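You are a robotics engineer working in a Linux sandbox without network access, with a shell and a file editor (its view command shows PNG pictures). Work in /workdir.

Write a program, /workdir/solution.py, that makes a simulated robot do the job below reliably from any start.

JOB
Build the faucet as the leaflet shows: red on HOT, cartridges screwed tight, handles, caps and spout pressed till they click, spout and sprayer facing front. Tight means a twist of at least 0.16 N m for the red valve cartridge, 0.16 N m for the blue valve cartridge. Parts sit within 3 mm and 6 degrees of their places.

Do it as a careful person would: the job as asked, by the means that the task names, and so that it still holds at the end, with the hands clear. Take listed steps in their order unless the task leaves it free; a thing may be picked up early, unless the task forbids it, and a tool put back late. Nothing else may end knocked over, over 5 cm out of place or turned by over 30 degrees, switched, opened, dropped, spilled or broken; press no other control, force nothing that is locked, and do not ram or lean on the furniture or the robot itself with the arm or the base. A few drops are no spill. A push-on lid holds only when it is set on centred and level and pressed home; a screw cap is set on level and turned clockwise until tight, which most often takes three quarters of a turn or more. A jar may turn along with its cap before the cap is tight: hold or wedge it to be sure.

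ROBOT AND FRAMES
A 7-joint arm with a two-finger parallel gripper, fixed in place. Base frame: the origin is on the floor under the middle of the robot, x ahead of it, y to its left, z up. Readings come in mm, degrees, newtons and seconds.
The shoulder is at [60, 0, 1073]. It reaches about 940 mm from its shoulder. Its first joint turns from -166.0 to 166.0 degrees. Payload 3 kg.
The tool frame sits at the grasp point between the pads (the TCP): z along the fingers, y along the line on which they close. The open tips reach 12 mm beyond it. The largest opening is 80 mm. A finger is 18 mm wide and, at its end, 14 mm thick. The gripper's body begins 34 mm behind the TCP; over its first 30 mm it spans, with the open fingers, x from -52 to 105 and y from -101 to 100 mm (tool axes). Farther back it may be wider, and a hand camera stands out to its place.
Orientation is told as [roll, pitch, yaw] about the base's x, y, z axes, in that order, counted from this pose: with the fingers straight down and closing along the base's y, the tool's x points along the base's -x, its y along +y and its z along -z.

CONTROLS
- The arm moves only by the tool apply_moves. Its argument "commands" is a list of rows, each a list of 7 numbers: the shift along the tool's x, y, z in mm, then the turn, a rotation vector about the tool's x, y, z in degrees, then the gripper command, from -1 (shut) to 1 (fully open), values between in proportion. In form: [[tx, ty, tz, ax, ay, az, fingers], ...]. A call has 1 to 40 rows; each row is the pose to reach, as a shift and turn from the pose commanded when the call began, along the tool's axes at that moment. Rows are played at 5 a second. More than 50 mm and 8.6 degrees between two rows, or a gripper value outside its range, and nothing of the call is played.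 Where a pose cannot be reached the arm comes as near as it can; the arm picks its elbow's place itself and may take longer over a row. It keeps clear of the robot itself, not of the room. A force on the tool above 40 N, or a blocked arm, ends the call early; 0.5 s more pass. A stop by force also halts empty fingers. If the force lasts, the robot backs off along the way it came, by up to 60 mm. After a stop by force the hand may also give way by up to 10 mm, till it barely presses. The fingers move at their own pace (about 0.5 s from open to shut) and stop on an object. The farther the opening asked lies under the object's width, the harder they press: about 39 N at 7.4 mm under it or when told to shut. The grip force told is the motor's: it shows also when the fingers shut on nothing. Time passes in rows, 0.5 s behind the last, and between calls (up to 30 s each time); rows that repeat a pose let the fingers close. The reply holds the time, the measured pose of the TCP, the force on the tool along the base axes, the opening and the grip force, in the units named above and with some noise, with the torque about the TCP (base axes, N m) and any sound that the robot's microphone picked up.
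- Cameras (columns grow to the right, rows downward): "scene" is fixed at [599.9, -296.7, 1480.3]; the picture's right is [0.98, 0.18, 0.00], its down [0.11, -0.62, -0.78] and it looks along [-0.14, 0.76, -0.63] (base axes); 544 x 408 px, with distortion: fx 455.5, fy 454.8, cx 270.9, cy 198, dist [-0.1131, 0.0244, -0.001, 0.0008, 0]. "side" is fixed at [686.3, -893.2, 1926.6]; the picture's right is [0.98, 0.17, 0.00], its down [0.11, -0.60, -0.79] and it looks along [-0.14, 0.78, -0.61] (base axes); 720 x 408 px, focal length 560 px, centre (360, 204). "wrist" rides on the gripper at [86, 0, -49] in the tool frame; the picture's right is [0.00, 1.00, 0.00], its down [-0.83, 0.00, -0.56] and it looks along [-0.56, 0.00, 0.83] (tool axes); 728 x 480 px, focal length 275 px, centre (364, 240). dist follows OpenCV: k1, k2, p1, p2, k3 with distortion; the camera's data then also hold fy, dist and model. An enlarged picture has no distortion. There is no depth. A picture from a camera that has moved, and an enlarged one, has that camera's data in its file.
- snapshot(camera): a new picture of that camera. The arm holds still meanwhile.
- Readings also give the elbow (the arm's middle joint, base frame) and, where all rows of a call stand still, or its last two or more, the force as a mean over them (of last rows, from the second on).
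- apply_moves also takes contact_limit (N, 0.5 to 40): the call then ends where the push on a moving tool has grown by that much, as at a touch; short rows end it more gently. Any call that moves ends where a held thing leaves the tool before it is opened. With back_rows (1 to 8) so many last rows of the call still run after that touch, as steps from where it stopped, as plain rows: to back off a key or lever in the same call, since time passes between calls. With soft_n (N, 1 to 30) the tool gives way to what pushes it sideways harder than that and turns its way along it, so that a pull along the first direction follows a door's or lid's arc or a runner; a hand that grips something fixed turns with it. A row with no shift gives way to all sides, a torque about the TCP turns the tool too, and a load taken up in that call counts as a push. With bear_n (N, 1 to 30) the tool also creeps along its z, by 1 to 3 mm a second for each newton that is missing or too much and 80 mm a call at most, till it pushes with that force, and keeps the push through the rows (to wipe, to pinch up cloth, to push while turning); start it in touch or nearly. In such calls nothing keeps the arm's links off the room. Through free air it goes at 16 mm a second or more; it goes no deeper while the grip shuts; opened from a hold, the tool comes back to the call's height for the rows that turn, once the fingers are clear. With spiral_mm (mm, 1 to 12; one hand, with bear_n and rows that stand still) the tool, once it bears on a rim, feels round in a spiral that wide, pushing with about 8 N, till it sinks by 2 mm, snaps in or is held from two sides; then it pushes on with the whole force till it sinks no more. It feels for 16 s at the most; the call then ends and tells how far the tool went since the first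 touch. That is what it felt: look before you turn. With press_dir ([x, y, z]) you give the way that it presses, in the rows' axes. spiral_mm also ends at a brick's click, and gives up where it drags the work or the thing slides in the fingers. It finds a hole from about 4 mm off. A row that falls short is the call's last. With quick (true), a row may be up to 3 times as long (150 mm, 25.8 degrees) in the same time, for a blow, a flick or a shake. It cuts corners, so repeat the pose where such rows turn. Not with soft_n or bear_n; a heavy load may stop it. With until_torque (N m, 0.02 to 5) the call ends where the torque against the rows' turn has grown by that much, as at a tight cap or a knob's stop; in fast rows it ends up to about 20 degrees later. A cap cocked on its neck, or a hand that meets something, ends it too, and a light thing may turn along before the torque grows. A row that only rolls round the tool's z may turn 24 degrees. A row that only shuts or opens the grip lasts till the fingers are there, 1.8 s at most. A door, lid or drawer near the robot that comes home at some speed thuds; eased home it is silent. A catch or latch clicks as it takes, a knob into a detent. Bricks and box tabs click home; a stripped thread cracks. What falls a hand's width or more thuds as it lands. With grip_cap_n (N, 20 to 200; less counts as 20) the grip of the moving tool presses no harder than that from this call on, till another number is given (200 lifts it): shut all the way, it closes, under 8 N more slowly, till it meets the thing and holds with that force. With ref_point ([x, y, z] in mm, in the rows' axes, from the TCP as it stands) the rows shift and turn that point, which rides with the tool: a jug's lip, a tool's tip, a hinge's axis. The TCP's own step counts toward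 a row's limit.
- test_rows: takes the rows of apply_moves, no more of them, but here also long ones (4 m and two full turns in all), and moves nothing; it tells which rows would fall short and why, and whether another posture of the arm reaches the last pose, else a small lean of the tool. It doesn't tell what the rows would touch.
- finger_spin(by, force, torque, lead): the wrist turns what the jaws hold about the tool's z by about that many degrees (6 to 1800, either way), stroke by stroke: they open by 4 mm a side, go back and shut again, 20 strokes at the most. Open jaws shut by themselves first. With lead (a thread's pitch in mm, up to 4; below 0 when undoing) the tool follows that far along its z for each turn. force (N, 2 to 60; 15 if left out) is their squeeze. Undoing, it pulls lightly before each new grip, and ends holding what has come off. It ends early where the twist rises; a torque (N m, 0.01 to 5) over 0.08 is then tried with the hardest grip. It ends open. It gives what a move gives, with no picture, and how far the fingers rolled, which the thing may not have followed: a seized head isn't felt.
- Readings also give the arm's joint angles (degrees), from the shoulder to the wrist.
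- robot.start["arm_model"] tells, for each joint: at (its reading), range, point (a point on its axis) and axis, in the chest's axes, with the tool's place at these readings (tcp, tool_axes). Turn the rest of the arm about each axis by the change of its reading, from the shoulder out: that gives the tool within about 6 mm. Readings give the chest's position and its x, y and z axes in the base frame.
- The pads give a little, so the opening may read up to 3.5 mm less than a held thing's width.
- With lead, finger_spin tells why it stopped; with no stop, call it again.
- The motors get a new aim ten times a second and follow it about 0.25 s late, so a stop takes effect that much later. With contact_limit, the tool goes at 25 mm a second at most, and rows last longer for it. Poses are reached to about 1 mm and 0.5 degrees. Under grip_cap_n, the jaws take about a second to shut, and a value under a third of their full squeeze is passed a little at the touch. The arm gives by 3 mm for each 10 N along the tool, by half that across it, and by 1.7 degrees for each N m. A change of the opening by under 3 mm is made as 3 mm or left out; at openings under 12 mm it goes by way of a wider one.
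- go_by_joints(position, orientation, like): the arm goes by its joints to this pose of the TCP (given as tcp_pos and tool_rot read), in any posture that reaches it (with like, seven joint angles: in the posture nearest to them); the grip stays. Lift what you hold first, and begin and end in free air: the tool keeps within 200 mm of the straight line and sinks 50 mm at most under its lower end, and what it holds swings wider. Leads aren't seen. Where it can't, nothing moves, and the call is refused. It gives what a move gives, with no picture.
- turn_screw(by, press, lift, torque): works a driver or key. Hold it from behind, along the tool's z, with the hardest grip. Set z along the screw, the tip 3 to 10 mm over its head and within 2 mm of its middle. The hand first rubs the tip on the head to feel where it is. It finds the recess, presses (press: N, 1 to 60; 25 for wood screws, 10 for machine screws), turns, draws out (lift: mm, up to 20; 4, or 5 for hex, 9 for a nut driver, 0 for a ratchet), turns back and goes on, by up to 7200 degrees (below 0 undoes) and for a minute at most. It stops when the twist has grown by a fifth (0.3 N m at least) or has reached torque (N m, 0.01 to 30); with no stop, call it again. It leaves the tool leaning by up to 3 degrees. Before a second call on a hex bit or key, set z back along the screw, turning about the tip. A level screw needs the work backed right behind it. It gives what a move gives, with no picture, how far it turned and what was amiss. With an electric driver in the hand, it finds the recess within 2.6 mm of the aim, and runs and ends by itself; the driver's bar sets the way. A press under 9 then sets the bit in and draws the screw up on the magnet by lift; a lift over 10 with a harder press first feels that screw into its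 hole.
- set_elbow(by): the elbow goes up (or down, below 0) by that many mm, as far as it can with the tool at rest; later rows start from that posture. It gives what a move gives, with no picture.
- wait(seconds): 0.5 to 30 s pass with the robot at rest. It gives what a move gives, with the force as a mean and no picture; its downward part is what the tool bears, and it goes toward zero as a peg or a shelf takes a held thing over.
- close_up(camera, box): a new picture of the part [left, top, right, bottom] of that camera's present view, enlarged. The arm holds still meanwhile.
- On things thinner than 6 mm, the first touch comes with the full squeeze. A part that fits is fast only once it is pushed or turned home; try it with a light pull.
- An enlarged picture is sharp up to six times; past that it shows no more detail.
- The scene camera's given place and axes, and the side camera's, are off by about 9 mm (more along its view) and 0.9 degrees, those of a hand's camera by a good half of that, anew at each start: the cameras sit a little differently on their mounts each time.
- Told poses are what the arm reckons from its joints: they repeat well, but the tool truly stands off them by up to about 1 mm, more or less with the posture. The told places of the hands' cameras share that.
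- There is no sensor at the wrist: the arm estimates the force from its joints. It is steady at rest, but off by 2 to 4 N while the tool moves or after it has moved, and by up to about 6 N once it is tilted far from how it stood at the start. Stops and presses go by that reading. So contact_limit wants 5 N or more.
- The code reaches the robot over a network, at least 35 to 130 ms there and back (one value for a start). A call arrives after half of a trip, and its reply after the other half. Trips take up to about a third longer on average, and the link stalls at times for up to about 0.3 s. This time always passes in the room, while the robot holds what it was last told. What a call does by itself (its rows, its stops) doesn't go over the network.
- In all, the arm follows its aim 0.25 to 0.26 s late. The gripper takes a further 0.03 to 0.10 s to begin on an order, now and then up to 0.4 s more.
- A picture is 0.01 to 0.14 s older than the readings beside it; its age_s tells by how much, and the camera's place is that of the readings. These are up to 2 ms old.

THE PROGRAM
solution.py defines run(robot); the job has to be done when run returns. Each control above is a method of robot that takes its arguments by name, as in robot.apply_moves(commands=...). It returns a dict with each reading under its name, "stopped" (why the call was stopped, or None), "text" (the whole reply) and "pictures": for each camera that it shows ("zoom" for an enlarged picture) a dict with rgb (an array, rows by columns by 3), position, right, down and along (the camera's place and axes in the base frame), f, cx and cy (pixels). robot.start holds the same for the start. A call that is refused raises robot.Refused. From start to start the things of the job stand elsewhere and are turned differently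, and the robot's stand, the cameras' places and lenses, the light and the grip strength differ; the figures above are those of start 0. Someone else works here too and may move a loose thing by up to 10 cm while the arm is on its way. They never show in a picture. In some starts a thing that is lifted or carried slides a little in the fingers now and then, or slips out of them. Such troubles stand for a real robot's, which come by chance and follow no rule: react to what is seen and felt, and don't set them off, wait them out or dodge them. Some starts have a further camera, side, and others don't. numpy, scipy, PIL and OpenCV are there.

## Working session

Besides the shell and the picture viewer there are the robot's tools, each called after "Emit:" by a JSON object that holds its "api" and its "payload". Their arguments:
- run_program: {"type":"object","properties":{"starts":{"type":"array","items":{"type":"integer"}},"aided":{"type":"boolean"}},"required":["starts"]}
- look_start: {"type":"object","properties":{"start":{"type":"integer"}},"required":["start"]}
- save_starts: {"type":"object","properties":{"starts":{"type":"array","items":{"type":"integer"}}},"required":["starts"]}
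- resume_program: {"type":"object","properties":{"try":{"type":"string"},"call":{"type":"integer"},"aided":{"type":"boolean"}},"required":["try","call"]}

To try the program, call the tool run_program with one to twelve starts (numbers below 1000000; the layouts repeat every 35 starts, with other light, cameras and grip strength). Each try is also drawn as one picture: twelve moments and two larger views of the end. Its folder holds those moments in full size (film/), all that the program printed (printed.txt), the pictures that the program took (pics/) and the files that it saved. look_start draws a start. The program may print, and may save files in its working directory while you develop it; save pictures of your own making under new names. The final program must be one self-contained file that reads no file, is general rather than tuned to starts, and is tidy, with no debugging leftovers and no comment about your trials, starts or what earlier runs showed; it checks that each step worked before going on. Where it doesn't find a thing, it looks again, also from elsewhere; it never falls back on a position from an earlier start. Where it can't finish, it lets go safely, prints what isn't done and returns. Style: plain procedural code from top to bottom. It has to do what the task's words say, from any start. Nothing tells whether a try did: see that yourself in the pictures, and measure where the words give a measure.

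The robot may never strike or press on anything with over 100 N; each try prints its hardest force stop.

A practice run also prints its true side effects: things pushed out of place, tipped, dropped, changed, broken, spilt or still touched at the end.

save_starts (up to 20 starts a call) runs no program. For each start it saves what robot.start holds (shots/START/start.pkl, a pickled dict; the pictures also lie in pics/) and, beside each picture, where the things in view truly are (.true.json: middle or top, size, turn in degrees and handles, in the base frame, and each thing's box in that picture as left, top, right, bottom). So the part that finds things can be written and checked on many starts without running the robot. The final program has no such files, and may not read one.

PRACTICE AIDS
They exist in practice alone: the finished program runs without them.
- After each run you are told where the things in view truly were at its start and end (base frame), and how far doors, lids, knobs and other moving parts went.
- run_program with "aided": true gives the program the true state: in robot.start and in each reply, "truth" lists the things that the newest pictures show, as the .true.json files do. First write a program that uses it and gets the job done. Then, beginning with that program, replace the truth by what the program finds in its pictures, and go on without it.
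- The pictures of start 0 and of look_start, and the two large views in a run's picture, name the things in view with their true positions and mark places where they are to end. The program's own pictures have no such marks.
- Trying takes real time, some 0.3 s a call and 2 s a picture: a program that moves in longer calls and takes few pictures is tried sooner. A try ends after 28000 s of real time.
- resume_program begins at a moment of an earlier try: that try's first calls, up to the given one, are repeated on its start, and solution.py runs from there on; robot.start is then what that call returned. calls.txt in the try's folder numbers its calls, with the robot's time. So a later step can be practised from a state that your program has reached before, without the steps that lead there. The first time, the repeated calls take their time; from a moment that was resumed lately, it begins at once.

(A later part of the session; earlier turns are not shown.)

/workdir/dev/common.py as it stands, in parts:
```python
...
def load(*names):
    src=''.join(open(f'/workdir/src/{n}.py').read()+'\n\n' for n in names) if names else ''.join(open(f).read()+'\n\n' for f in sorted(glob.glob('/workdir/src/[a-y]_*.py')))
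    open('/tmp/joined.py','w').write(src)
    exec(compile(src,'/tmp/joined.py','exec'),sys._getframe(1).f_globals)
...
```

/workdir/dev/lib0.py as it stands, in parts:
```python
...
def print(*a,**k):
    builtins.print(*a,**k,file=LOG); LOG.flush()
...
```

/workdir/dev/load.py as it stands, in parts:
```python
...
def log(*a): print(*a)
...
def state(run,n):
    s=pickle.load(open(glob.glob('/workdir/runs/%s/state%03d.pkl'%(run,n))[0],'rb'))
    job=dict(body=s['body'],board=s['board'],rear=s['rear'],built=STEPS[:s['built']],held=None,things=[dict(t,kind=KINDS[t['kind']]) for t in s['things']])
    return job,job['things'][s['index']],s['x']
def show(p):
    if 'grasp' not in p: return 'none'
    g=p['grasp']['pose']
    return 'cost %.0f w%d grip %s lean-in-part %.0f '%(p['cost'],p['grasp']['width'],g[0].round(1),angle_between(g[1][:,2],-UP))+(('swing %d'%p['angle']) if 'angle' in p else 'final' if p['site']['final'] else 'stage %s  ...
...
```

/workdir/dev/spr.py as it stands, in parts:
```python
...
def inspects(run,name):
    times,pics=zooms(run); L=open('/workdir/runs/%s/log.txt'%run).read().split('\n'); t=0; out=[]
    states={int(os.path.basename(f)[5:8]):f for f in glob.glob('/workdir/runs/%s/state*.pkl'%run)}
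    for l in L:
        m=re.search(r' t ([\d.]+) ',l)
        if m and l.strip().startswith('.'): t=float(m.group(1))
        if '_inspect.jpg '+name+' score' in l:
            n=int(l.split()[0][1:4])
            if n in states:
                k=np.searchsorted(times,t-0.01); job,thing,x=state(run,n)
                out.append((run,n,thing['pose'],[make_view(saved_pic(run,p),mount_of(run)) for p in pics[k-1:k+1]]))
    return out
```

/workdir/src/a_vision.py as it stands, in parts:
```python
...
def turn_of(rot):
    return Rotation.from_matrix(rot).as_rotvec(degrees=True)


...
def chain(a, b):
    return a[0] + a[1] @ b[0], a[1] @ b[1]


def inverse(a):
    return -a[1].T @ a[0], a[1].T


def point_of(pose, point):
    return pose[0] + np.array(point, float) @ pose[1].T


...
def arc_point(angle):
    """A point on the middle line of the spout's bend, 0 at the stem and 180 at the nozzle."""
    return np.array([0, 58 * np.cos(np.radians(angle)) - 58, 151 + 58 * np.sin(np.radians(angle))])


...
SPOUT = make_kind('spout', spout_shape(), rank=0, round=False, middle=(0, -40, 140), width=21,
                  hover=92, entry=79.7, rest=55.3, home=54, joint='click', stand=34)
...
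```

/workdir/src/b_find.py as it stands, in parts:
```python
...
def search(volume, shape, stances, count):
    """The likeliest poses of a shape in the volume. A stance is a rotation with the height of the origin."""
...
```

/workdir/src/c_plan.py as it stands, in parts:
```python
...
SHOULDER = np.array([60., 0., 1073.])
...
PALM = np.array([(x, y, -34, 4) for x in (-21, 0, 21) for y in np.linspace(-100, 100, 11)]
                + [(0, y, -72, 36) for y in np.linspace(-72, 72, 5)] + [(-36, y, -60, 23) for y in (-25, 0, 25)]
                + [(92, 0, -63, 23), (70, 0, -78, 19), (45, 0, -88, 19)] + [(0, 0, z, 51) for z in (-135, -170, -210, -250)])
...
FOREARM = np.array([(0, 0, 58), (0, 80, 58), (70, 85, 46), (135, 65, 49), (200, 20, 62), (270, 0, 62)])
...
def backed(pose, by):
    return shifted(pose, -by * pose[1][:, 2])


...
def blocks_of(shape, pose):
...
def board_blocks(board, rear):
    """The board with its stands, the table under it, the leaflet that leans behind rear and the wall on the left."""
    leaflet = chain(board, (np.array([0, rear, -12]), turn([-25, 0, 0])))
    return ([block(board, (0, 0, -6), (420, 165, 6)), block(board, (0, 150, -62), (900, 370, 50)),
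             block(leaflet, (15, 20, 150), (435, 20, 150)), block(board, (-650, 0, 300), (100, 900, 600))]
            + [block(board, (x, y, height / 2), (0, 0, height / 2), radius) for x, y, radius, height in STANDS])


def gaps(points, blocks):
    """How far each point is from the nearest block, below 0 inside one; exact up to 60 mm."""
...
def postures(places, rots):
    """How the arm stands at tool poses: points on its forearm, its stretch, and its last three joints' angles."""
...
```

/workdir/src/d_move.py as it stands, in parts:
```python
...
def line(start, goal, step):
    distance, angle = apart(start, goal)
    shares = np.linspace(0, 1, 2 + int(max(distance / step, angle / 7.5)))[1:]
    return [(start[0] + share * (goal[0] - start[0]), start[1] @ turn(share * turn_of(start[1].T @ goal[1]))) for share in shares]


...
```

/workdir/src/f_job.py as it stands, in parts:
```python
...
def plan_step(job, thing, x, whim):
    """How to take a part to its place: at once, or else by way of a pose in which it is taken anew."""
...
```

View /workdir/runs/028_start46/film.png

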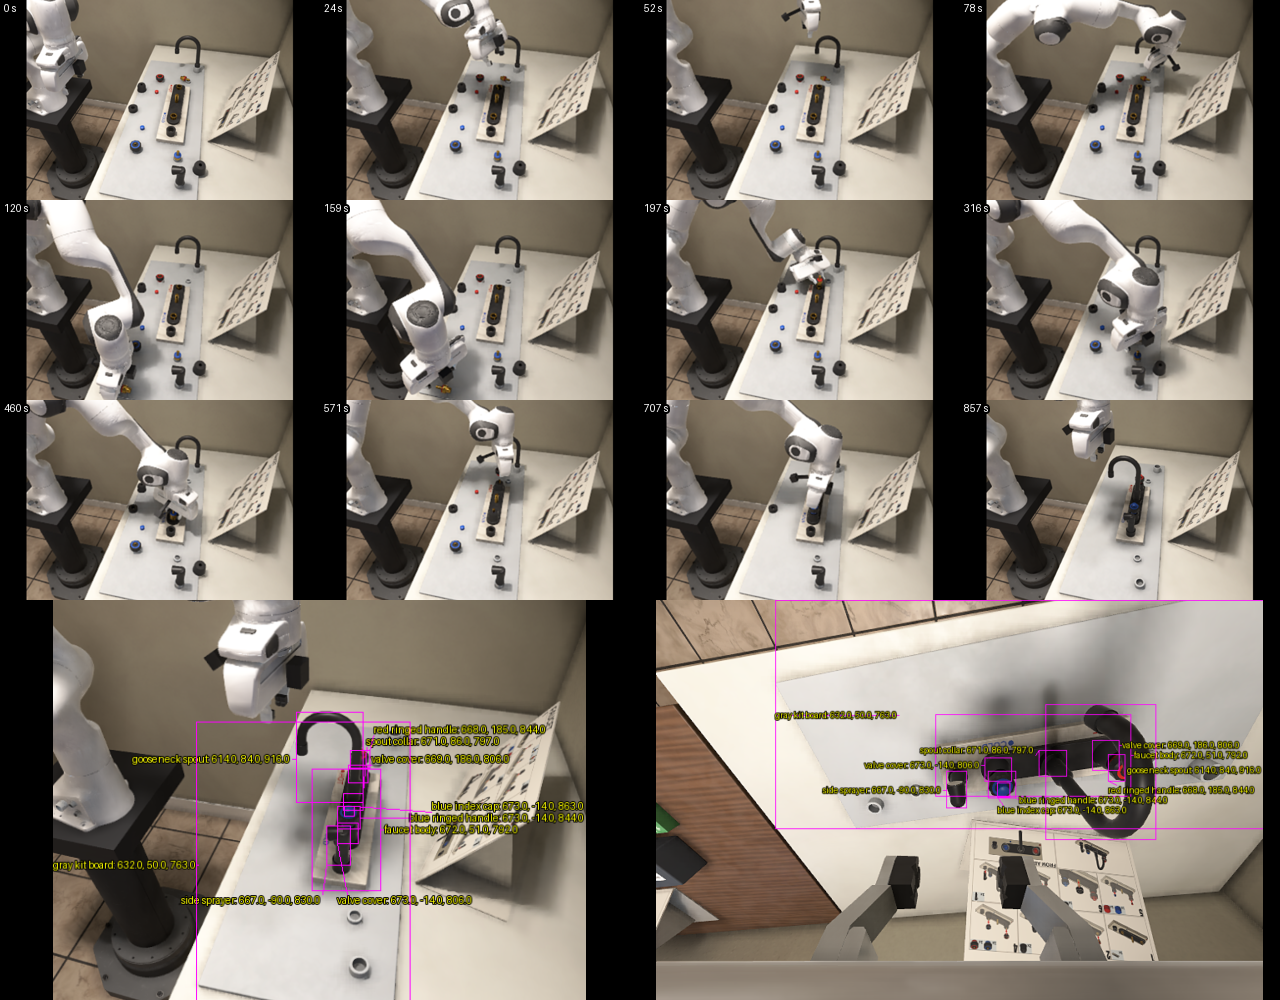

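```bash
cd /workdir; grep -n "seated" runs/028_start46/log.txt | grep cap; echo; grep -n -B14 -A12 "blocked" runs/028_start37/log.txt | cut -c1-330 | head -60
```

```text
422:   v069_seated.jpg red cap score 0.91 foot [668.5 185.  857.5] tilt 0.1 [ 0.1 -0.3  0.9] [-0.   0.1  0. ]
461:   v078_seated.jpg blue cap score 0.82 foot [672.9 -14.7 857.8] tilt 0.1 [-0.1 -0.5  1.3] [ 0.   0.1 -0. ]

202-   v029_seated.jpg valve cover score 0.56 foot [298.9 568.4 788. ] tilt 0.1 [ 0.3  0.1 -0. ] [-0.1  0.1 -0. ]
203-===== valve cover 65 400.9
204-      . apply 2  t 402.1 [298.7, 568.7, 862.6] F [0.0, -0.5, -0.3] w 80.0 j [ 71  28  -4 112   2  40  -4] [ 1 40 -2]  
205-      . apply 10  t 404.7 [312.6, 706.9, 880.5] F [-1.1, -2.9, 1.7] w 80.0 j [ 62  43  10  88   4  38 -38] [-13  38 -43]  
206-      . apply 16  t 408.5 [258.5, 737.2, 984.9] F [0.4, -1.2, 0.4] w 80.0 j [83 37 -9 81 -4 49 36] [11 50 40]  
207-   v030_inspect.jpg valve cover score 0.79 foot [292.3 765.7 749.1] tilt 22.7 [0.28 0.27 0.92]
208-   rival red handle 0.16
209-   rival blue handle 0.14
210-   rival spout collar 0.43
211-   PLAN valve cover cost 77 grip [-2.7  0.  23.8] w43 lean 7 final
212-      . apply 2  t 410.2 [258.7, 737.1, 985.0] F [0.4, -1.0, 0.3] w 54.9 j [83 37 -9 81 -4 49 36] [11 50 40]  
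213-      . apply 9  t 413.6 [292.5, 766.8, 816.6] F [-0.6, -0.8, -0.5] w 54.9 j [78 64 -7 58  4 52 30] [ 4 52 33]  
214-   v031_confirm.jpg valve cover score 0.65 foot [292.7 765.7 748.4] tilt 23.0
215-      . apply 2  t 414.7 [294.6, 768.6, 806.6] F [-0.4, -0.4, 0.4] w 54.9 j [78 66 -7 56  3 53 30] [ 5 52 33]  ['the forearm leant on something, up to 14 N']
216:      . apply 9 {'contact_limit': 9} t 416.2 [295.3, 775.5, 806.2] F [-0.1, -0.3, 0.6] w 54.9 j [77 67 -7 54  3 52 30] [ 4 52 33] stopped in row 5: the arm was blocked (forearm on something outside); the commanded pose is now the measured one ['the forearm leant on something, up to 45 N', 'hardest press of base, trunk or arm
217:TROUBLE the hand was stopped: stopped in row 5: the arm was blocked (forearm on something outside); the commanded pose is now the measured one
218-      . apply 2  t 417.3 [294.8, 775.3, 805.2] F [-0.3, 0.8, 0.7] w 67.0 j [78 67 -7 53  3 52 30] [ 5 52 33]  ['the forearm leant on something, up to 8 N', 'hardest press of base, trunk or arm so far: 45 N', 'stops so far: 1']
219-      . apply 5  t 418.9 [294.9, 774.6, 864.3] F [-0.3, -0.8, -1.0] w 67.0 j [78 60 -7 56  3 56 30] [ 4 56 33]  ['the forearm leant on something, up to 5 N', 'hardest press of base, trunk or arm so far: 45 N', 'stops so far: 1']
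220-      . apply 6  t 420.6 [288.1, 750.8, 923.5] F [-1.3, -0.3, 0.9] w 67.0 j [78 49 -7 69  2 55 30] [ 4 55 33]  ['hardest press of base, trunk or arm so far: 45 N', 'stops so far: 1']
221-      . apply 6  t 422.3 [280.9, 727.0, 984.9] F [-0.2, 1.0, -0.6] w 67.0 j [79 39 -7 76  1 57 30] [ 4 57 32]  ['hardest press of base, trunk or arm so far: 45 N', 'stops so far: 1']
222-      . apply 6  t 424.1 [273.0, 702.9, 1044.5] F [0.8, 1.1, 0.8] w 67.0 j [79 31 -7 81  0 61 30] [ 4 61 32]  ['hardest press of base, trunk or arm so far: 45 N', 'stops so far: 1']
223-      . apply 2  t 425.2 [273.0, 703.0, 1044.8] F [0.6, 1.2, 0.9] w 80.0 j [79 31 -7 81  0 61 30] [ 4 61 32]  ['hardest press of base, trunk or arm so far: 45 N', 'stops so far: 1']
224-      . apply 20  t 429.9 [439.8, 241.5, 1090.1] F [0.1, -0.3, 1.6] w 80.0 j [ 61 -20 -26 135  -9  64   8] [ 0 63  0]  ['hardest press of base, trunk or arm so far: 45 N', 'stops so far: 1']
225-      . apply 10  t 432.6 [254.5, 407.0, 1089.7] F [1.2, -2.0, 0.9] w 80.0 j [ 76 -18 -11 135  -4  63   4] [ 0 63  1]  ['hardest press of base, trunk or arm so far: 45 N', 'stops so far: 1']
226-      . apply 11  t 435.4 [9.0, 445.5, 1090.5] F [0.5, -1.1, 0.6] w 80.0 j [ 94 -18   2 135   1  63  -1] [ 0 63  0]  ['hardest press of base, trunk or arm so far: 45 N', 'stops so far: 1']
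227-      . apply 10  t 438.0 [203.7, 530.1, 1060.2] F [0.3, 0.0, 0.8] w 80.0 j [ 81   1  -6 119   0  60   0] [ 0 60  0]  ['hardest press of base, trunk or arm so far: 45 N', 'stops so far: 1']
228-      . apply 8  t 440.2 [375.7, 447.6, 1059.4] F [0.5, 0.8, 1.0] w 80.0 j [ 69   1 -14 120   0  60   0] [ 0 60  0]  ['hardest press of base, trunk or arm so far: 45 N', 'stops so far: 1']
229-      . apply 9  t 442.6 [510.9, 313.1, 1060.0] F [-1.3, -1.4, -0.7] w 80.0 j [ 57   1 -22 119   0  60   0] [ 0 60  0]  ['hardest press of base, trunk or arm so far: 45 N', 'stops so far: 1']
```

```bash
cd /workdir; sed -n 186,400p runs/028_start42/log.txt | grep -v "^      \. " | cut -c1-200 | head -120
```

```text
===== valve cover -135 481.1
   v026_inspect.jpg valve cover score 0.62 foot [348.2 381.5 746.2] tilt 22.1 [-0.29 -0.25  0.93]
   rival red handle 0.1
   rival blue handle 0.11
   rival spout collar 0.34
   PLAN valve cover cost 42 grip [-2.7  0.  23.8] w43 lean 8 final
   v027_confirm.jpg valve cover score 0.38 foot [348.1 380.7 746.3] tilt 21.9
   v028_confirm.jpg valve cover score 0.66 foot [348.1 380.4 746.7] tilt 22.0
   hold moved [0.4 0.5]
   v029_hold.jpg valve cover score 0.61 foot [348.2 380.8 795.4] tilt 21.5
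   placing cost 29.0 lean 29
   site moved [-1.94 -0.87  0.  ] 0.46
   hold moved [29.8 45.8]
   v031_hold.jpg valve cover score 0.46 foot [629.9 498.6 870.1] tilt 45.6
   aim 12.9 45.6 inf
   placing cost 81.0 lean 75
   elbow aside -75
   site moved [0. 0. 0.] 0
   body stays 0.75 [1.2 0.3]
   hold moved [29.5 53.4]
   v033_hold.jpg valve cover score 0.27 foot [607.5 545.1 864.1] tilt 53.2
   aim 7.5 53.2 inf
   placing cost 29.0 lean 22
   site moved [0.09 0.2  0.  ] 0.51
   hold moved [4.3 2.7]
   v035_hold.jpg valve cover score 0.22 foot [604.3 521.9 848.9] tilt 2.5
   aim 3.4 2.5 26.0
   miss [ 0.3 -0.2]
   sunk to 31.0 of 31.3
   miss [-0.4  1.2]
   sunk to 17.5 of 31.3
   borne to 17.5
   borne to 17.4
   borne to 17.4
   site moved [-0.54  0.6   0.  ] 0.4
   hold moved [2.1 1.4]
   v037_hold.jpg valve cover score 0.39 foot [608.5 518.8 845.9] tilt 1.2
   aim 3.6 1.2 27.0
   miss [0.8 0.1]
   sunk to 17.0 of 31.3
   borne to 17.0
   borne to 16.9
   borne to 16.9
   site moved [0.46 0.02 0.  ] 0.43
   hold moved [0.4 0.1]
   v039_hold.jpg valve cover score 0.41 foot [607.5 519.4 846.5] tilt 0.1
   aim 2.9 0.1 27.0
   miss [ 0.1 -0.1]
   sunk to 17.6 of 31.3
   borne to 17.3
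   borne to 17.3
   borne to 17.3
   site moved [-0.21  0.19  0.  ] 0.44
   hold moved [28.3 46.7]
   v041_hold.jpg valve cover score 0.55 foot [626.5 502.8 858.4] tilt 46.9
   aim 9.6 46.9 inf
   placing cost 55.0 lean 67
   site moved [0. 0. 0.] 0
   body stays 0.72 [2.  0.3]
body [521.  622.1 751.4] [ -0.    0.  130.9] board [439. 541. 751.] [  0.    0.  -43.6]
  thing spout [233. 835. 888.] tilt 2 0.81
  thing red cap [292. 560. 756.] tilt 7 0.77
  thing blue cap [483. 385. 757.] tilt 5 0.65
  thing spout collar [430. 350. 758.] tilt 7 0.95
  thing valve cover [255. 495. 768.] tilt 3 0.73
  thing sprayer [754. 378. 827.] tilt 1 0.58
  thing red handle [215. 631. 771.] tilt 2 0.53
  thing blue handle [540. 336. 772.] tilt 1 0.53
   elbow aside -65
measure_body [520.7 621.4 751.4] 0.5
   aim 211.1 67.3 inf
   placing cost 55.0 lean 67
   site moved [0. 0. 0.] 0
   body stays 0.69 [0.5 0.1]
   hold moved [25.6 35.3]
   v044_hold.jpg valve cover score 0.49 foot [608.7 542.7 860.6] tilt 35.4
   aim 12.1 35.4 34.0
   placing cost 32.0 lean 32
   site moved [0. 0. 0.] 0
   body stays 0.76 [0.7 0.1]
   hold moved [22.5 27.4]
   v046_hold.jpg valve cover score 0.38 foot [623.9 502.3 851.6] tilt 27.2
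   aim 12.3 27.2 73.0
   placing cost 48.0 lean 59
   site moved [0. 0. 0.] 0
   body stays 0.73 [0.4 0. ]
   hold moved [0.9 0.9]
   v048_hold.jpg valve cover score 0.65 foot [609.3 518.9 849.7] tilt 0.9
   aim 0.5 0.9 49.0
   miss [0.1 1.2]
   sunk to 30.1 of 31.3
   miss [ -3.  -10.3]
   sunk to 12.7 of 31.3
   borne to 12.4
   borne to 12.2
   borne to 12.1
   site moved [0. 0. 0.] 0
   body stays 0.72 [0.7 0.1]
   hold moved [8.1 8.7]
   v050_hold.jpg valve cover score 0.42 foot [607.7 517.  847.7] tilt 8.3
   aim 2.0 8.3 inf
   placing cost 56.0 lean 69
   site moved [0. 0. 0.] 0
   body stays 0.73 [0.4 0.1]
   hold moved [0.8 0.3]
   v052_hold.jpg valve cover score 0.43 foot [609.3 519.9 850.5] tilt 0.5
   aim 1.3 0.5 56.0
   miss [-0.2 -0.1]
   sunk to 6.7 of 31.3
   borne to 6.7
   borne to 6.7
```

```bash
cd /workdir; for f in runs/0[12]*/log.txt; do n=$(grep -c "leant" $f); [ $n -gt 0 ] && echo "$f $n $(grep -o "the [a-z ]* leant on something, up to [0-9]* N" $f | sort | uniq | tr '\n' ';')"; done; cat dev/load.py; cat dev/v.py
```

```text
runs/017_start2/log.txt 1 the forearm leant on something, up to 9 N;
runs/025_start2/log.txt 2 the forearm leant on something, up to 27 N;the forearm leant on something, up to 9 N;
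runs/028_start37/log.txt 6 the forearm leant on something, up to 14 N;the forearm leant on something, up to 17 N;the forearm leant on something, up to 24 N;the forearm leant on something, up to 45 N;the forearm leant on something, up to 5 N;the forearm leant on something, up to 8 N;
import glob, pickle, sys, os
src=''.join(open(f).read()+'\n\n' for f in sorted(glob.glob('/workdir/src/[a-f]_*.py')))
def log(*a): print(*a)
exec(src)
KINDS={k['name']:k for k,_ in STEPS}
def state(run,n):
    s=pickle.load(open(glob.glob('/workdir/runs/%s/state%03d.pkl'%(run,n))[0],'rb'))
    job=dict(body=s['body'],board=s['board'],rear=s['rear'],built=STEPS[:s['built']],held=None,things=[dict(t,kind=KINDS[t['kind']]) for t in s['things']])
    return job,job['things'][s['index']],s['x']
def show(p):
    if 'grasp' not in p: return 'none'
    g=p['grasp']['pose']
    return 'cost %.0f w%d grip %s lean-in-part %.0f '%(p['cost'],p['grasp']['width'],g[0].round(1),angle_between(g[1][:,2],-UP))+(('swing %d'%p['angle']) if 'angle' in p else 'final' if p['site']['final'] else 'stage %s axis %s'%(p['site']['pose'][0].round(),p['site']['pose'][1][:,2].round(2)))
import json,re
from PIL import Image
def mount_of(run):
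    l=[l for l in open(glob.glob('/workdir/runs/%s/log.txt'%run)[0]) if l.startswith('calibrate')][-1]
    return np.array([float(x) for x in l.split('[')[-1].split(']')[0].split()])
def saved_pic(run,n):
    f=glob.glob('/workdir/runs/%s/pics/%03d_*.json'%(run,n)); f=[x for x in f if 'true' not in x][0]; j=json.load(open(f)); j['rgb']=np.array(Image.open(f[:-5]+'.png').convert('RGB')); return j
def saved_view(run,n,width=80):
    v=make_view(saved_pic(run,n),mount_of(run)); w=saved_pic(run,n)
    eye=(np.array([86.,0,-49]),np.array([[0,1,0],[-.83,0,-.56],[-.56,0,.83]]).T)
    return v
import sys,glob,cv2,numpy as np
d=glob.glob('/workdir/runs/%s'%sys.argv[1])[0]; ims=[]
ns=[n for a in sys.argv[2:] for n in (range(int(a.split('-')[0]),int(a.split('-')[1])+1) if '-' in a else [int(a)])]
for n in ns:
    f=glob.glob(d+'/v%03d_*'%n)[0]; im=cv2.imread(f)
    for i in range(0,im.shape[1],486):
        t=im[:,i:i+486].copy(); cv2.putText(t,f.split('/')[-1][:-4],(5,20),0,.7,(0,255,255),2); ims.append(t)
c=3 if len(ims)<=9 else 4
ims+=[ims[0]*0]*(-len(ims)%c)
m=np.vstack([np.hstack(ims[i:i+c]) for i in range(0,len(ims),c)])
cv2.imwrite('/tmp/m.png',m if c==3 else cv2.resize(m,None,fx=.8,fy=.8,interpolation=cv2.INTER_AREA))
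```

```bash
cd /workdir; rm -f /tmp/m.png; python3 dev/v.py 028_start42 28-39
```

```text
(no output)
```

View /tmp/m.png

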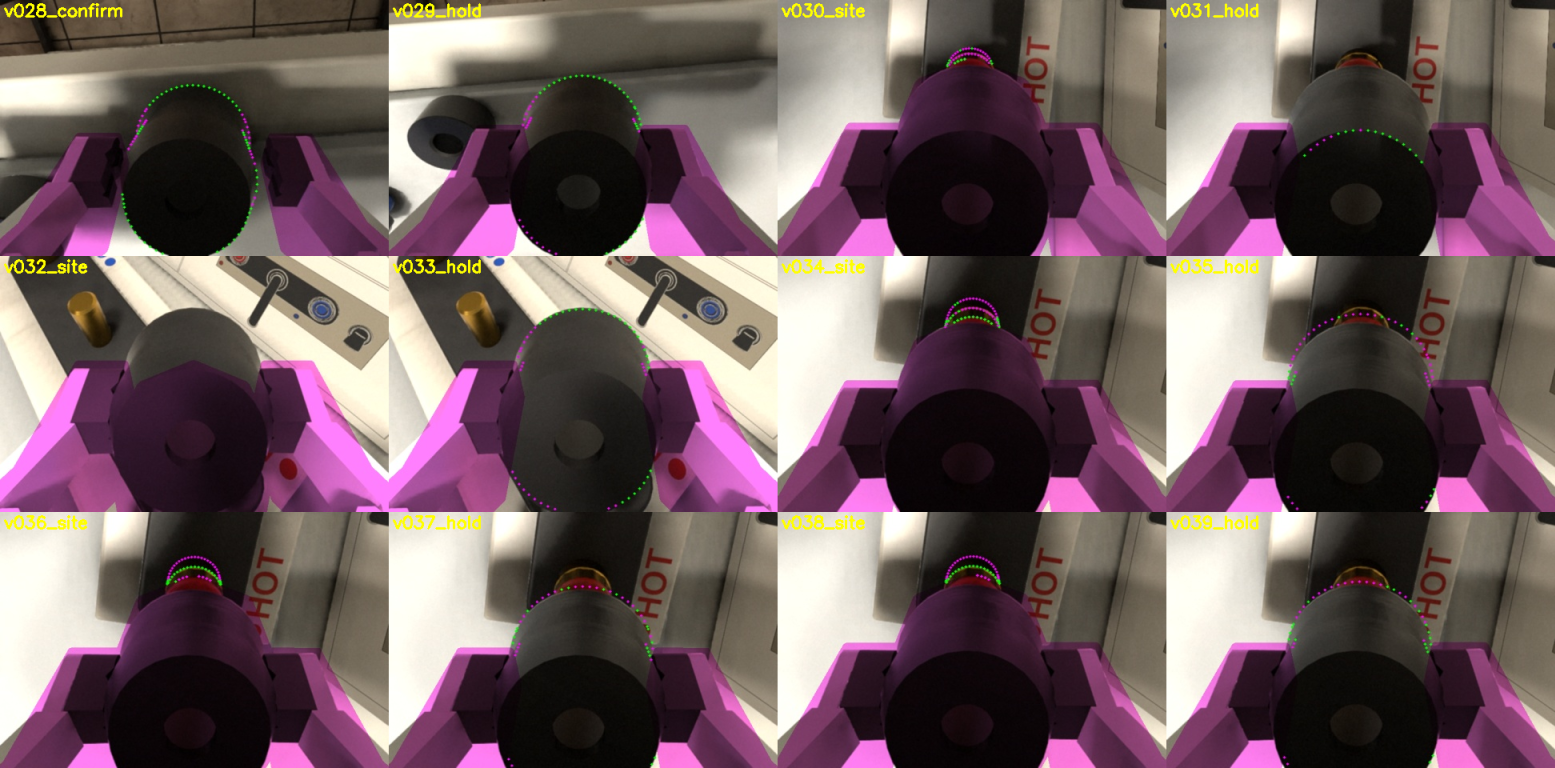

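```bash
cd /workdir; cat > /tmp/a.py <<'E'
import sys; sys.path.insert(0,'dev')
from load import *
job,thing,x=state('028_start37',30)
for t in job['things']: print(t['kind']['name'],t['pose'][0].round(),turn_of(t['pose'][1]).round())
print(job['board'],job['rear'])
plan=plan_step(job,thing,x,0); print(show(plan))
goal=chain(thing['pose'],plan['grasp']['pose'])
sp=[t for t in job['things'] if t['kind'] is SPOUT][0]
for b in (45,35,30,0):
    p=backed(goal,b)
    links,span,tw,pi,ro=postures(p[0][None],p[1][None])
    print(b,p[0].round(),span,tw,pi,ro)
    print(links[0].round())
    print('spout',(gaps(links,blocks_of(SPOUT['shape'],sp['pose']))-FOREARM[:,2]).round(1))
    print('board',(gaps(links,board_blocks(job['board'],job['rear']))-FOREARM[:,2]).round(1))
    pts=point_of(p,PALM[:,:3]); print('palm',(gaps(pts,blocks_of(SPOUT['shape'],sp['pose']))-PALM[:,3]).min(),(gaps(pts,board_blocks(job['board'],job['rear']))-PALM[:,3]).round())
print(point_of(sp['pose'],[arc_point(a) for a in range(0,181,30)]).round())
E
python3 /tmp/a.py; grep -n "leant" runs/017_start2/log.txt runs/025_start2/log.txt | cut -c1-250; grep -n "416\|414\|413" runs/028_start37/calls.txt | head; python3 - <<'E'
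import pickle,glob
f=glob.glob('/workdir/shots/2/start.pkl')
print(f)
s=pickle.load(open(f[0],'rb')); print(s['arm_model'])
E
```

```text
spout [206. 779. 751.] [  2.  -2. -46.]
sprayer [676. 272. 751.] [  0.   1. -44.]
red handle [147. 547. 751.] [  3.   1. -45.]
blue handle [463. 224. 752.] [ -1.  -2. -45.]
red cap [198. 498. 752.] [  5.   0. -45.]
blue cap [388. 300. 752.] [  0.   3. -45.]
spout collar [413. 624. 751.] [ -6.   0. -45.]
valve cover [292. 766. 749.] [-9. 22. 43.]
(array([367.94085726, 447.33286034, 751.82011328]), array([[ 0.70459956,  0.70960514,  0.        ],
       [-0.70960514,  0.70459956, -0.        ],
       [-0.        ,  0.        ,  1.        ]])) 209.33654246684083
cost 77 w43 grip [-2.7  0.  23.8] lean-in-part 30 final
45 [293. 766. 817.] [693.49748068] [4.61706476] [52.69174277] [32.96050606]
[[ 254.  663. 1013.]
 [ 331.  644. 1018.]
 [ 319.  585. 1055.]
 [ 284.  537. 1087.]
 [ 225.  494. 1117.]
 [ 189.  441. 1152.]]
spout [[62.9 67.  79.  76.  63.  63. ]]
board [[67. 67. 79. 76. 63. 63.]]
palm 4.801907042763034 [ 65.  65.  64.  64.  64.  63.  63.  62.  62.  61.  61.  83.  83.  82.
  82.  81.  81.  78.  71.  67.  67.  71.  92.  92.  92.  92.  92.  79.
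  68.  61.  59.  59.  62.  71.  70.  69.  68.  68.  46.  45.  45.  80.
  94. 104.  74.  74.  74.  74.]
35 [294. 767. 807.] [695.51722693] [4.6257165] [52.44123961] [32.93320286]
[[ 254.  664. 1003.]
 [ 332.  645. 1008.]
 [ 320.  586. 1045.]
 [ 285.  538. 1077.]
 [ 226.  495. 1108.]
 [ 190.  443. 1143.]]
spout [[59. 67. 79. 76. 63. 63.]]
board [[67. 67. 79. 76. 63. 63.]]
palm 5.673356692694156 [60. 60. 59. 59. 58. 58. 57. 57. 56. 56. 56. 78. 77. 77. 76. 76. 76. 70.
 63. 59. 59. 63. 82. 82. 82. 82. 82. 72. 60. 52. 49. 49. 53. 65. 65. 64.
 63. 60. 41. 40. 39. 72. 85. 95. 74. 74. 74. 74.]
30 [294. 768. 802.] [696.57863366] [4.62855237] [52.34141909] [32.91739342]
[[ 255.  665.  998.]
 [ 332.  645. 1003.]
 [ 320.  587. 1040.]
 [ 285.  538. 1073.]
 [ 226.  496. 1104.]
 [ 190.  444. 1139.]]
spout [[57.3 67.  79.  76.  63.  63. ]]
board [[67. 67. 79. 76. 63. 63.]]
palm 6.109123968081072 [57. 57. 56. 56. 56. 55. 55. 54. 54. 53. 53. 75. 75. 74. 74. 73. 73. 67.
 59. 55. 55. 59. 77. 77. 77. 77. 77. 69. 56. 48. 44. 45. 48. 63. 62. 61.
 59. 55. 38. 37. 37. 68. 81. 90. 74. 74. 74. 74.]
0 [297. 770. 772.] [703.65818112] [4.61885006] [52.18331736] [32.78437743]
[[ 257.  667.  968.]
 [ 335.  648.  974.]
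 [ 323.  589. 1011.]
 [ 288.  541. 1043.]
 [ 228.  499. 1074.]
 [ 192.  447. 1110.]]
spout [[50.8 67.  79.  76.  63.  63. ]]
board [[67. 67. 79. 76. 63. 63.]]
palm 8.72427940933727 [41. 41. 40. 40. 40. 39. 39. 38. 38. 37. 37. 50. 50. 50. 50. 51. 51. 51.
 43. 37. 37. 43. 47. 47. 47. 47. 47. 47. 40. 26. 19. 19. 27. 47. 46. 45.
 34. 29. 22. 21. 21. 41. 57. 65. 64. 74. 74. 74.]
[[201. 776. 902.]
 [194. 770. 931.]
 [178. 755. 951.]
 [157. 734. 958.]
 [136. 714. 949.]
 [122. 700. 927.]
 [117. 695. 898.]]
runs/017_start2/log.txt:194:      . apply 8 {'contact_limit': 9} t 437.2 [297.5, 768.8, 774.0] F [0.7, -2.5, -0.7] w 59.1 j [-4 53 31] [ 4 53 31]  ['the forearm leant on something, up to 9 N']
runs/025_start2/log.txt:273:      . apply 2  t 503.6 [295.4, 766.0, 801.0] F [-0.9, -0.7, -0.8] w 54.9 j [75 67 -4 54  1 54 28] [ 3 54 29]  ['the forearm leant on something, up to 9 N']
runs/025_start2/log.txt:274:      . apply 8 {'contact_limit': 9} t 505.7 [296.9, 769.9, 770.8] F [0.2, -1.5, -0.1] w 54.9 j [75 72 -3 48  1 55 28] [ 3 55 29]  ['the forearm leant on something, up to 27 N']
165:165 413.6 s apply_moves
166:166 413.7 s close_up
167:167 414.7 s apply_moves
168:168 416.2 s apply_moves
413:413 792.5 s apply_moves
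414:414 792.5 s close_up
416:416 796.0 s close_up
['/workdir/shots/2/start.pkl']
{'at': [59.11, -14.71, 31.89, 130.7, 8.74, 62.2, 86.07], 'range': [[-164.0, 164.0], [-99.0, 99.0], [-164.0, 164.0], [6.0, 174.0], [-164.0, 164.0], [-33.0, 179.0], [-209.0, 119.0]], 'point': [[60.0, 0.0, 0.0], [60.0, 0.0, 0.0], [18.8, -68.9, 305.6], [16.2, 11.7, 323.4], [29.7, 389.2, 216.1], [29.7, 389.2, 216.1], [35.8, 476.9, 109.0]], 'axis': [[0.0, 0.0, 1.0], [-0.8581, 0.5134, 0.0], [-0.1304, -0.2179, 0.9672], [-0.991, -0.0026, -0.1341], [0.061, 0.882, -0.4673], [-0.9976, 0.0691, 0.0002], [-0.0003, -0.001, -1.0]], 'slides': [False, False, False, False, False, False, False], 'tcp': [35.8, 476.8, 9.0], 'tool_axes': [[-1.0, 0.0005, 0.0003], [0.0005, 1.0, -0.001], [-0.0003, -0.001, -1.0]]}
```

View /workdir/runs/028_start37/film.png

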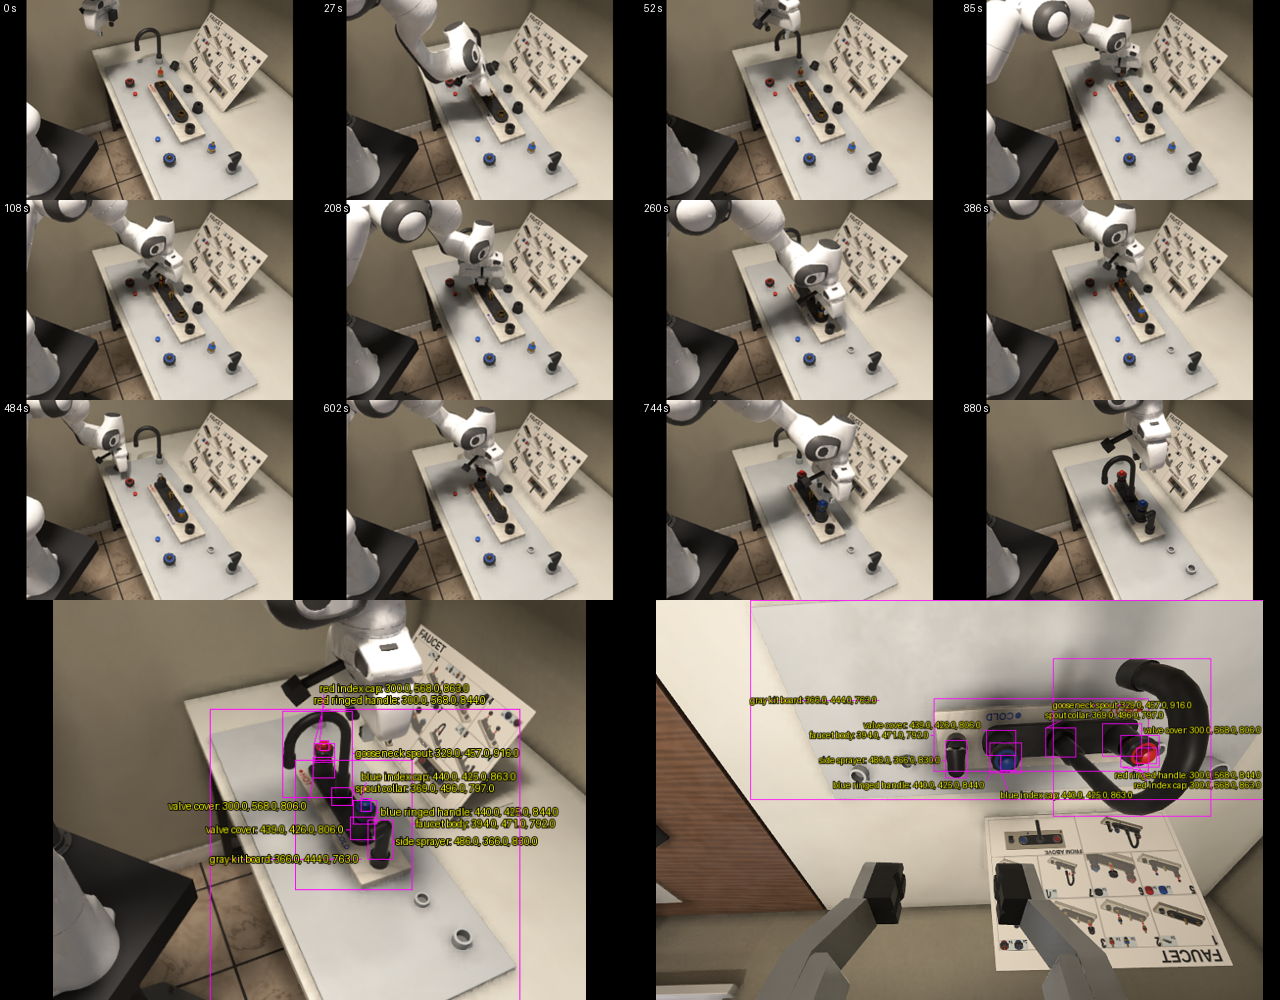

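```bash
cd /workdir; cat >> /tmp/a.py <<'E'
print('-----')
for b in (45,35):
    p=backed(goal,b)
    print(p[1].round(2))
    print(point_of(inverse(p),point_of(sp['pose'],[(0,0,z) for z in (60,90,120)]+[arc_point(a) for a in range(0,181,30)])).round())
E
python3 /tmp/a.py | sed -n '/-----/,$p'; ls runs/028_start37/film; ls runs/028_start37/pics | grep scene
```

```text
-----
[[-0.72 -0.69  0.09]
 [-0.68  0.73  0.09]
 [-0.13 -0.   -0.99]]
[[  57.   69.   -2.]
 [  55.   69.  -32.]
 [  52.   70.  -62.]
 [  49.   70.  -92.]
 [  54.   70. -122.]
 [  74.   70. -145.]
 [ 102.   70. -155.]
 [ 132.   70. -150.]
 [ 155.   69. -131.]
 [ 165.   69. -103.]]
[[-0.72 -0.69  0.09]
 [-0.68  0.73  0.09]
 [-0.13 -0.   -0.99]]
[[  57.   69.  -12.]
 [  55.   69.  -42.]
 [  52.   70.  -72.]
 [  49.   70. -102.]
 [  54.   70. -132.]
 [  74.   70. -155.]
 [ 102.   70. -165.]
 [ 132.   70. -160.]
 [ 155.   69. -141.]
 [ 165.   69. -113.]]
00_0s.png
01_27s.png
02_52s.png
03_85s.png
04_108s.png
05_208s.png
06_260s.png
07_386s.png
08_484s.png
09_602s.png
10_744s.png
11_880s.png
000_scene.json
000_scene.png
```

```bash
cd /workdir; python3 - <<'E'
import cv2,glob,numpy as np
fs=sorted(glob.glob('runs/028_start37/film/*.png'))
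print(fs)
ims=[cv2.imread(f) for f in fs]
print([i.shape for i in ims])
sel=[ims[i] for i in (3,5,6,7,9,10)]
sel=[cv2.resize(i[0:290,60:440],None,fx=1.5,fy=1.5,interpolation=cv2.INTER_CUBIC) for i in sel]
cv2.imwrite('/tmp/m.png',np.vstack([np.hstack(sel[:3]),np.hstack(sel[3:])]))
E
```

```text
['runs/028_start37/film/00_0s.png', 'runs/028_start37/film/01_27s.png', 'runs/028_start37/film/02_52s.png', 'runs/028_start37/film/03_85s.png', 'runs/028_start37/film/04_108s.png', 'runs/028_start37/film/05_208s.png', 'runs/028_start37/film/06_260s.png', 'runs/028_start37/film/07_386s.png', 'runs/028_start37/film/08_484s.png', 'runs/028_start37/film/09_602s.png', 'runs/028_start37/film/10_744s.png', 'runs/028_start37/film/11_880s.png']
[(400, 640, 3), (400, 640, 3), (400, 640, 3), (400, 640, 3), (400, 640, 3), (400, 640, 3), (400, 640, 3), (400, 640, 3), (400, 640, 3), (400, 640, 3), (400, 640, 3), (400, 640, 3)]
```

View /tmp/m.png

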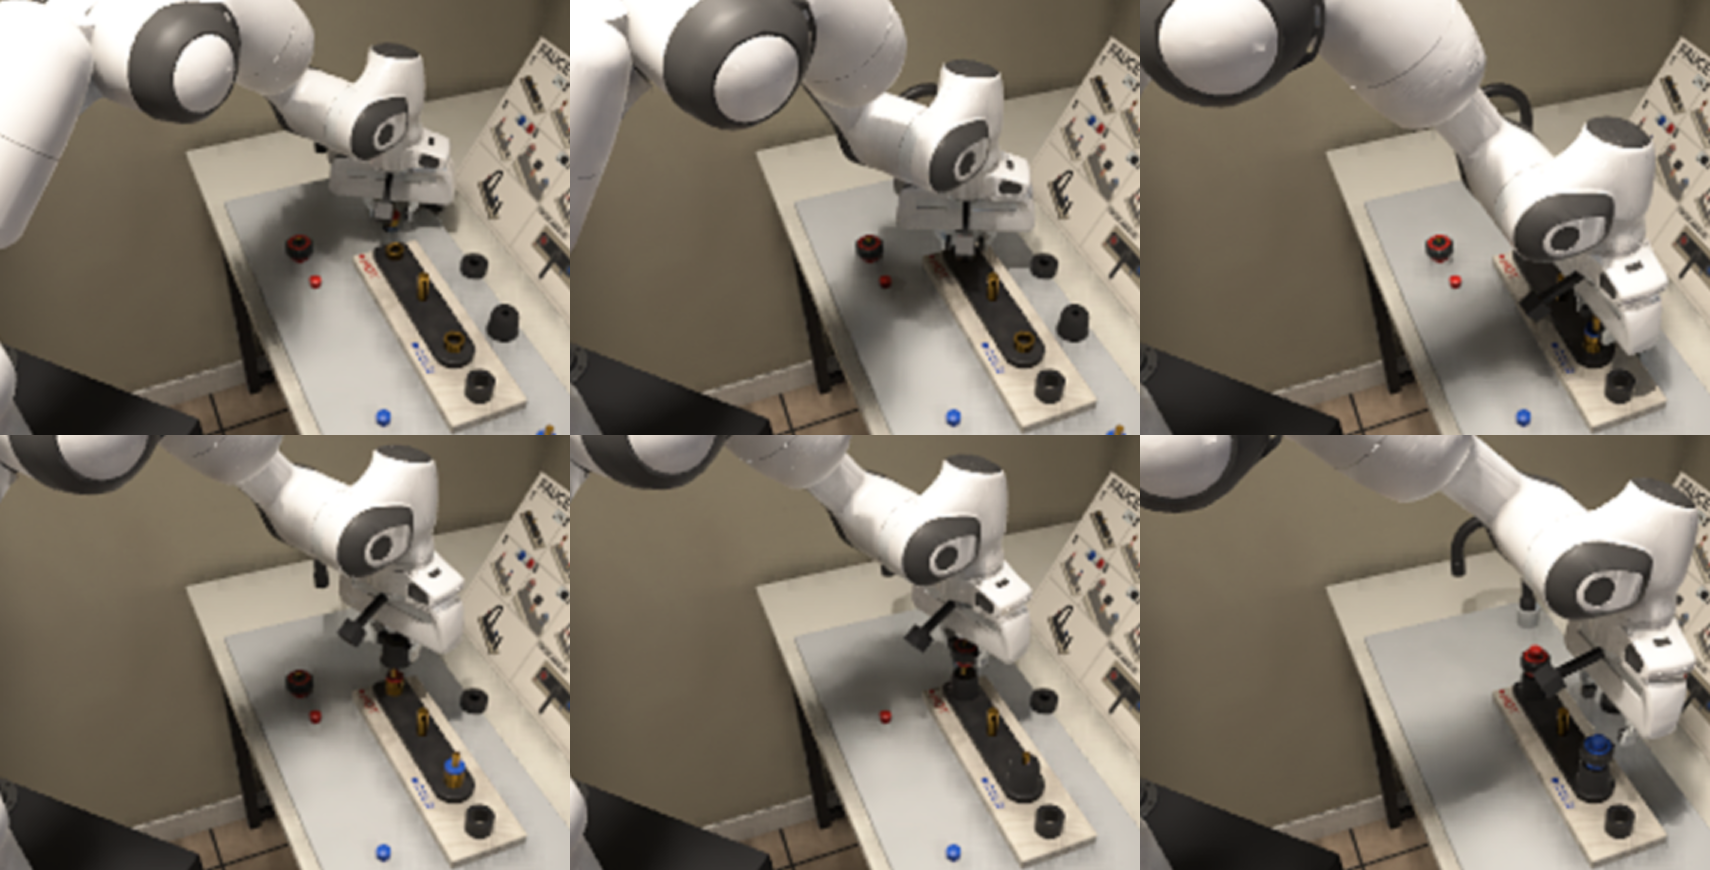

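```bash
cd /workdir; cat > dev/wrist.py <<'E'
import sys; sys.path.insert(0,'dev')
from load import *
def fk(q):
    q=np.radians(q); q=q*[1,1,1,-1,1,1,1]
    dh=[(0,0,0),(0,0,-90),(0,316,90),(82.5,0,90),(-82.5,384,-90),(0,0,90),(88,0,90)]
    T=np.eye(4); T[:3,3]=SHOULDER; out=[]
    for (a,d,al),t in zip(dh,q):
        al=np.radians(al); ca,sa,c,s=np.cos(al),np.sin(al),np.cos(t),np.sin(t)
        T=T@np.array([[c,-s,0,a],[s*ca,c*ca,-sa,-d*sa],[s*sa,c*sa,ca,d*ca],[0,0,0,1]]); out.append(T.copy())
    return out
rows=[]
for d in sorted(glob.glob('runs/02[1-9]_*')):
    if not os.path.exists(d+'/log.txt'): continue
    sts=sorted(glob.glob(d+'/state*.pkl'))
    if not sts: continue
    s=pickle.load(open(sts[0],'rb'))
    sp=[t for t in s['things'] if t['kind']=='spout']
    if not sp: continue
    pts=point_of(sp[0]['pose'],[(0,0,z) for z in (60,90,120)]+[arc_point(a) for a in range(0,181,10)])
    for l in open(d+'/log.txt'):
        if 'SWING spout' in l or l.startswith('===== spout -35'): break
        m=re.search(r' t [\d.]+ \[([^\]]*)\].* j \[([^\]]*)\]',l)
        if not m: continue
        q=np.array(m[2].split(),float)
        if len(q)<7: continue
        tcp=np.array(m[1].split(','),float); F=fk(q)
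        err=tcp-(F[6][:3,3]+207*F[6][:3,2])
        if np.linalg.norm(pts-F[4][:3,3],axis=1).min()<220:
            rows.append((d,'leant' in l,q,err,[(pts-err-T[:3,3])@T[:3,:3] for T in F[4:]]))
print(len(rows),np.abs([r[3] for r in rows]).mean(0))
im=np.full((1000,1500,3),255,np.uint8)
for k in range(3):
    for j,(a,b) in enumerate([((1,2),(0,1)),((0,2),(0,1)),((0,1),(0,2))][k]):
        o=np.array([250+500*k,250+500*j])
        cv2.line(im,(o[0]-240,o[1]),(o[0]+240,o[1]),(200,200,200)); cv2.line(im,(o[0],o[1]-240),(o[0],o[1]+240),(200,200,200))
        cv2.putText(im,'link%d %s right %s up'%(k+5,'xyz'[a],'xyz'[b]),(o[0]-230,o[1]-230),0,.5,(0,0,0))
        c=3-a-b; mid=[[0,0],[0,0],[82,0]][k][j] if k!=1 else [-20,0][j]
        for lean in (False,True):
            for r in rows:
                if r[1]==lean:
                    for p in r[4][k]:
                        if abs(p[c]-mid)<45 and max(abs(p[a]),abs(p[b]))<160: cv2.circle(im,(int(o[0]+1.5*p[a]),int(o[1]-1.5*p[b])),2,(0,0,255) if lean else (120,120,120),-1)
cv2.imwrite('/tmp/m.png',im)
for r in rows:
    if r[1]: print(r[0],r[2],r[3].round(),[x[np.linalg.norm(x,axis=1).argmin()].round() for x in r[4]])
E
rm -f /tmp/m.png; python3 dev/wrist.py
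```

```text
553 [141.71944824 184.58440171 122.28055007]
runs/025_start2 [75. 67. -4. 54.  1. 54. 28.] [ 71. 253. -31.] [array([ 130.,   88., -127.]), array([ -27., -180.,  -88.]), array([-109.,  -42.,  195.])]
runs/025_start2 [75. 72. -3. 48.  1. 55. 28.] [ 77. 244. -34.] [array([ 106.,   89., -139.]), array([ -53., -167.,  -89.]), array([-109.,  -43.,  195.])]
runs/028_start37 [78. 66. -7. 56.  3. 53. 30.] [ 84. 259. -32.] [array([ 134.,   85., -131.]), array([ -24., -186.,  -85.]), array([-106.,  -39.,  199.])]
runs/028_start37 [77. 67. -7. 54.  3. 52. 30.] [ 76. 266. -33.] [array([ 136.,   84., -140.]), array([ -27., -193.,  -84.]), array([-108.,  -36.,  206.])]
runs/028_start37 [78. 67. -7. 53.  3. 52. 30.] [ 84. 258. -38.] [array([ 133.,   84., -137.]), array([ -27., -189.,  -84.]), array([-108.,  -35.,  203.])]
runs/028_start37 [78. 60. -7. 56.  3. 56. 30.] [ 77. 236. -23.] [array([ 171.,   91., -105.]), array([   9., -200.,  -91.]), array([-96., -47., 204.])]
runs/028_start37 [ 82.  67. -14.  55.  11.  53.  27.] [ 97. 252. -29.] [array([ 137.,   84., -133.]), array([ -24., -189.,  -84.]), array([-104.,  -42.,  203.])]
runs/028_start37 [ 80.  73. -13.  50.  11.  52.  27.] [ 94. 257. -39.] [array([ 108.,   87., -157.]), array([ -57., -181.,  -87.]), array([-93., -53., 210.])]
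```

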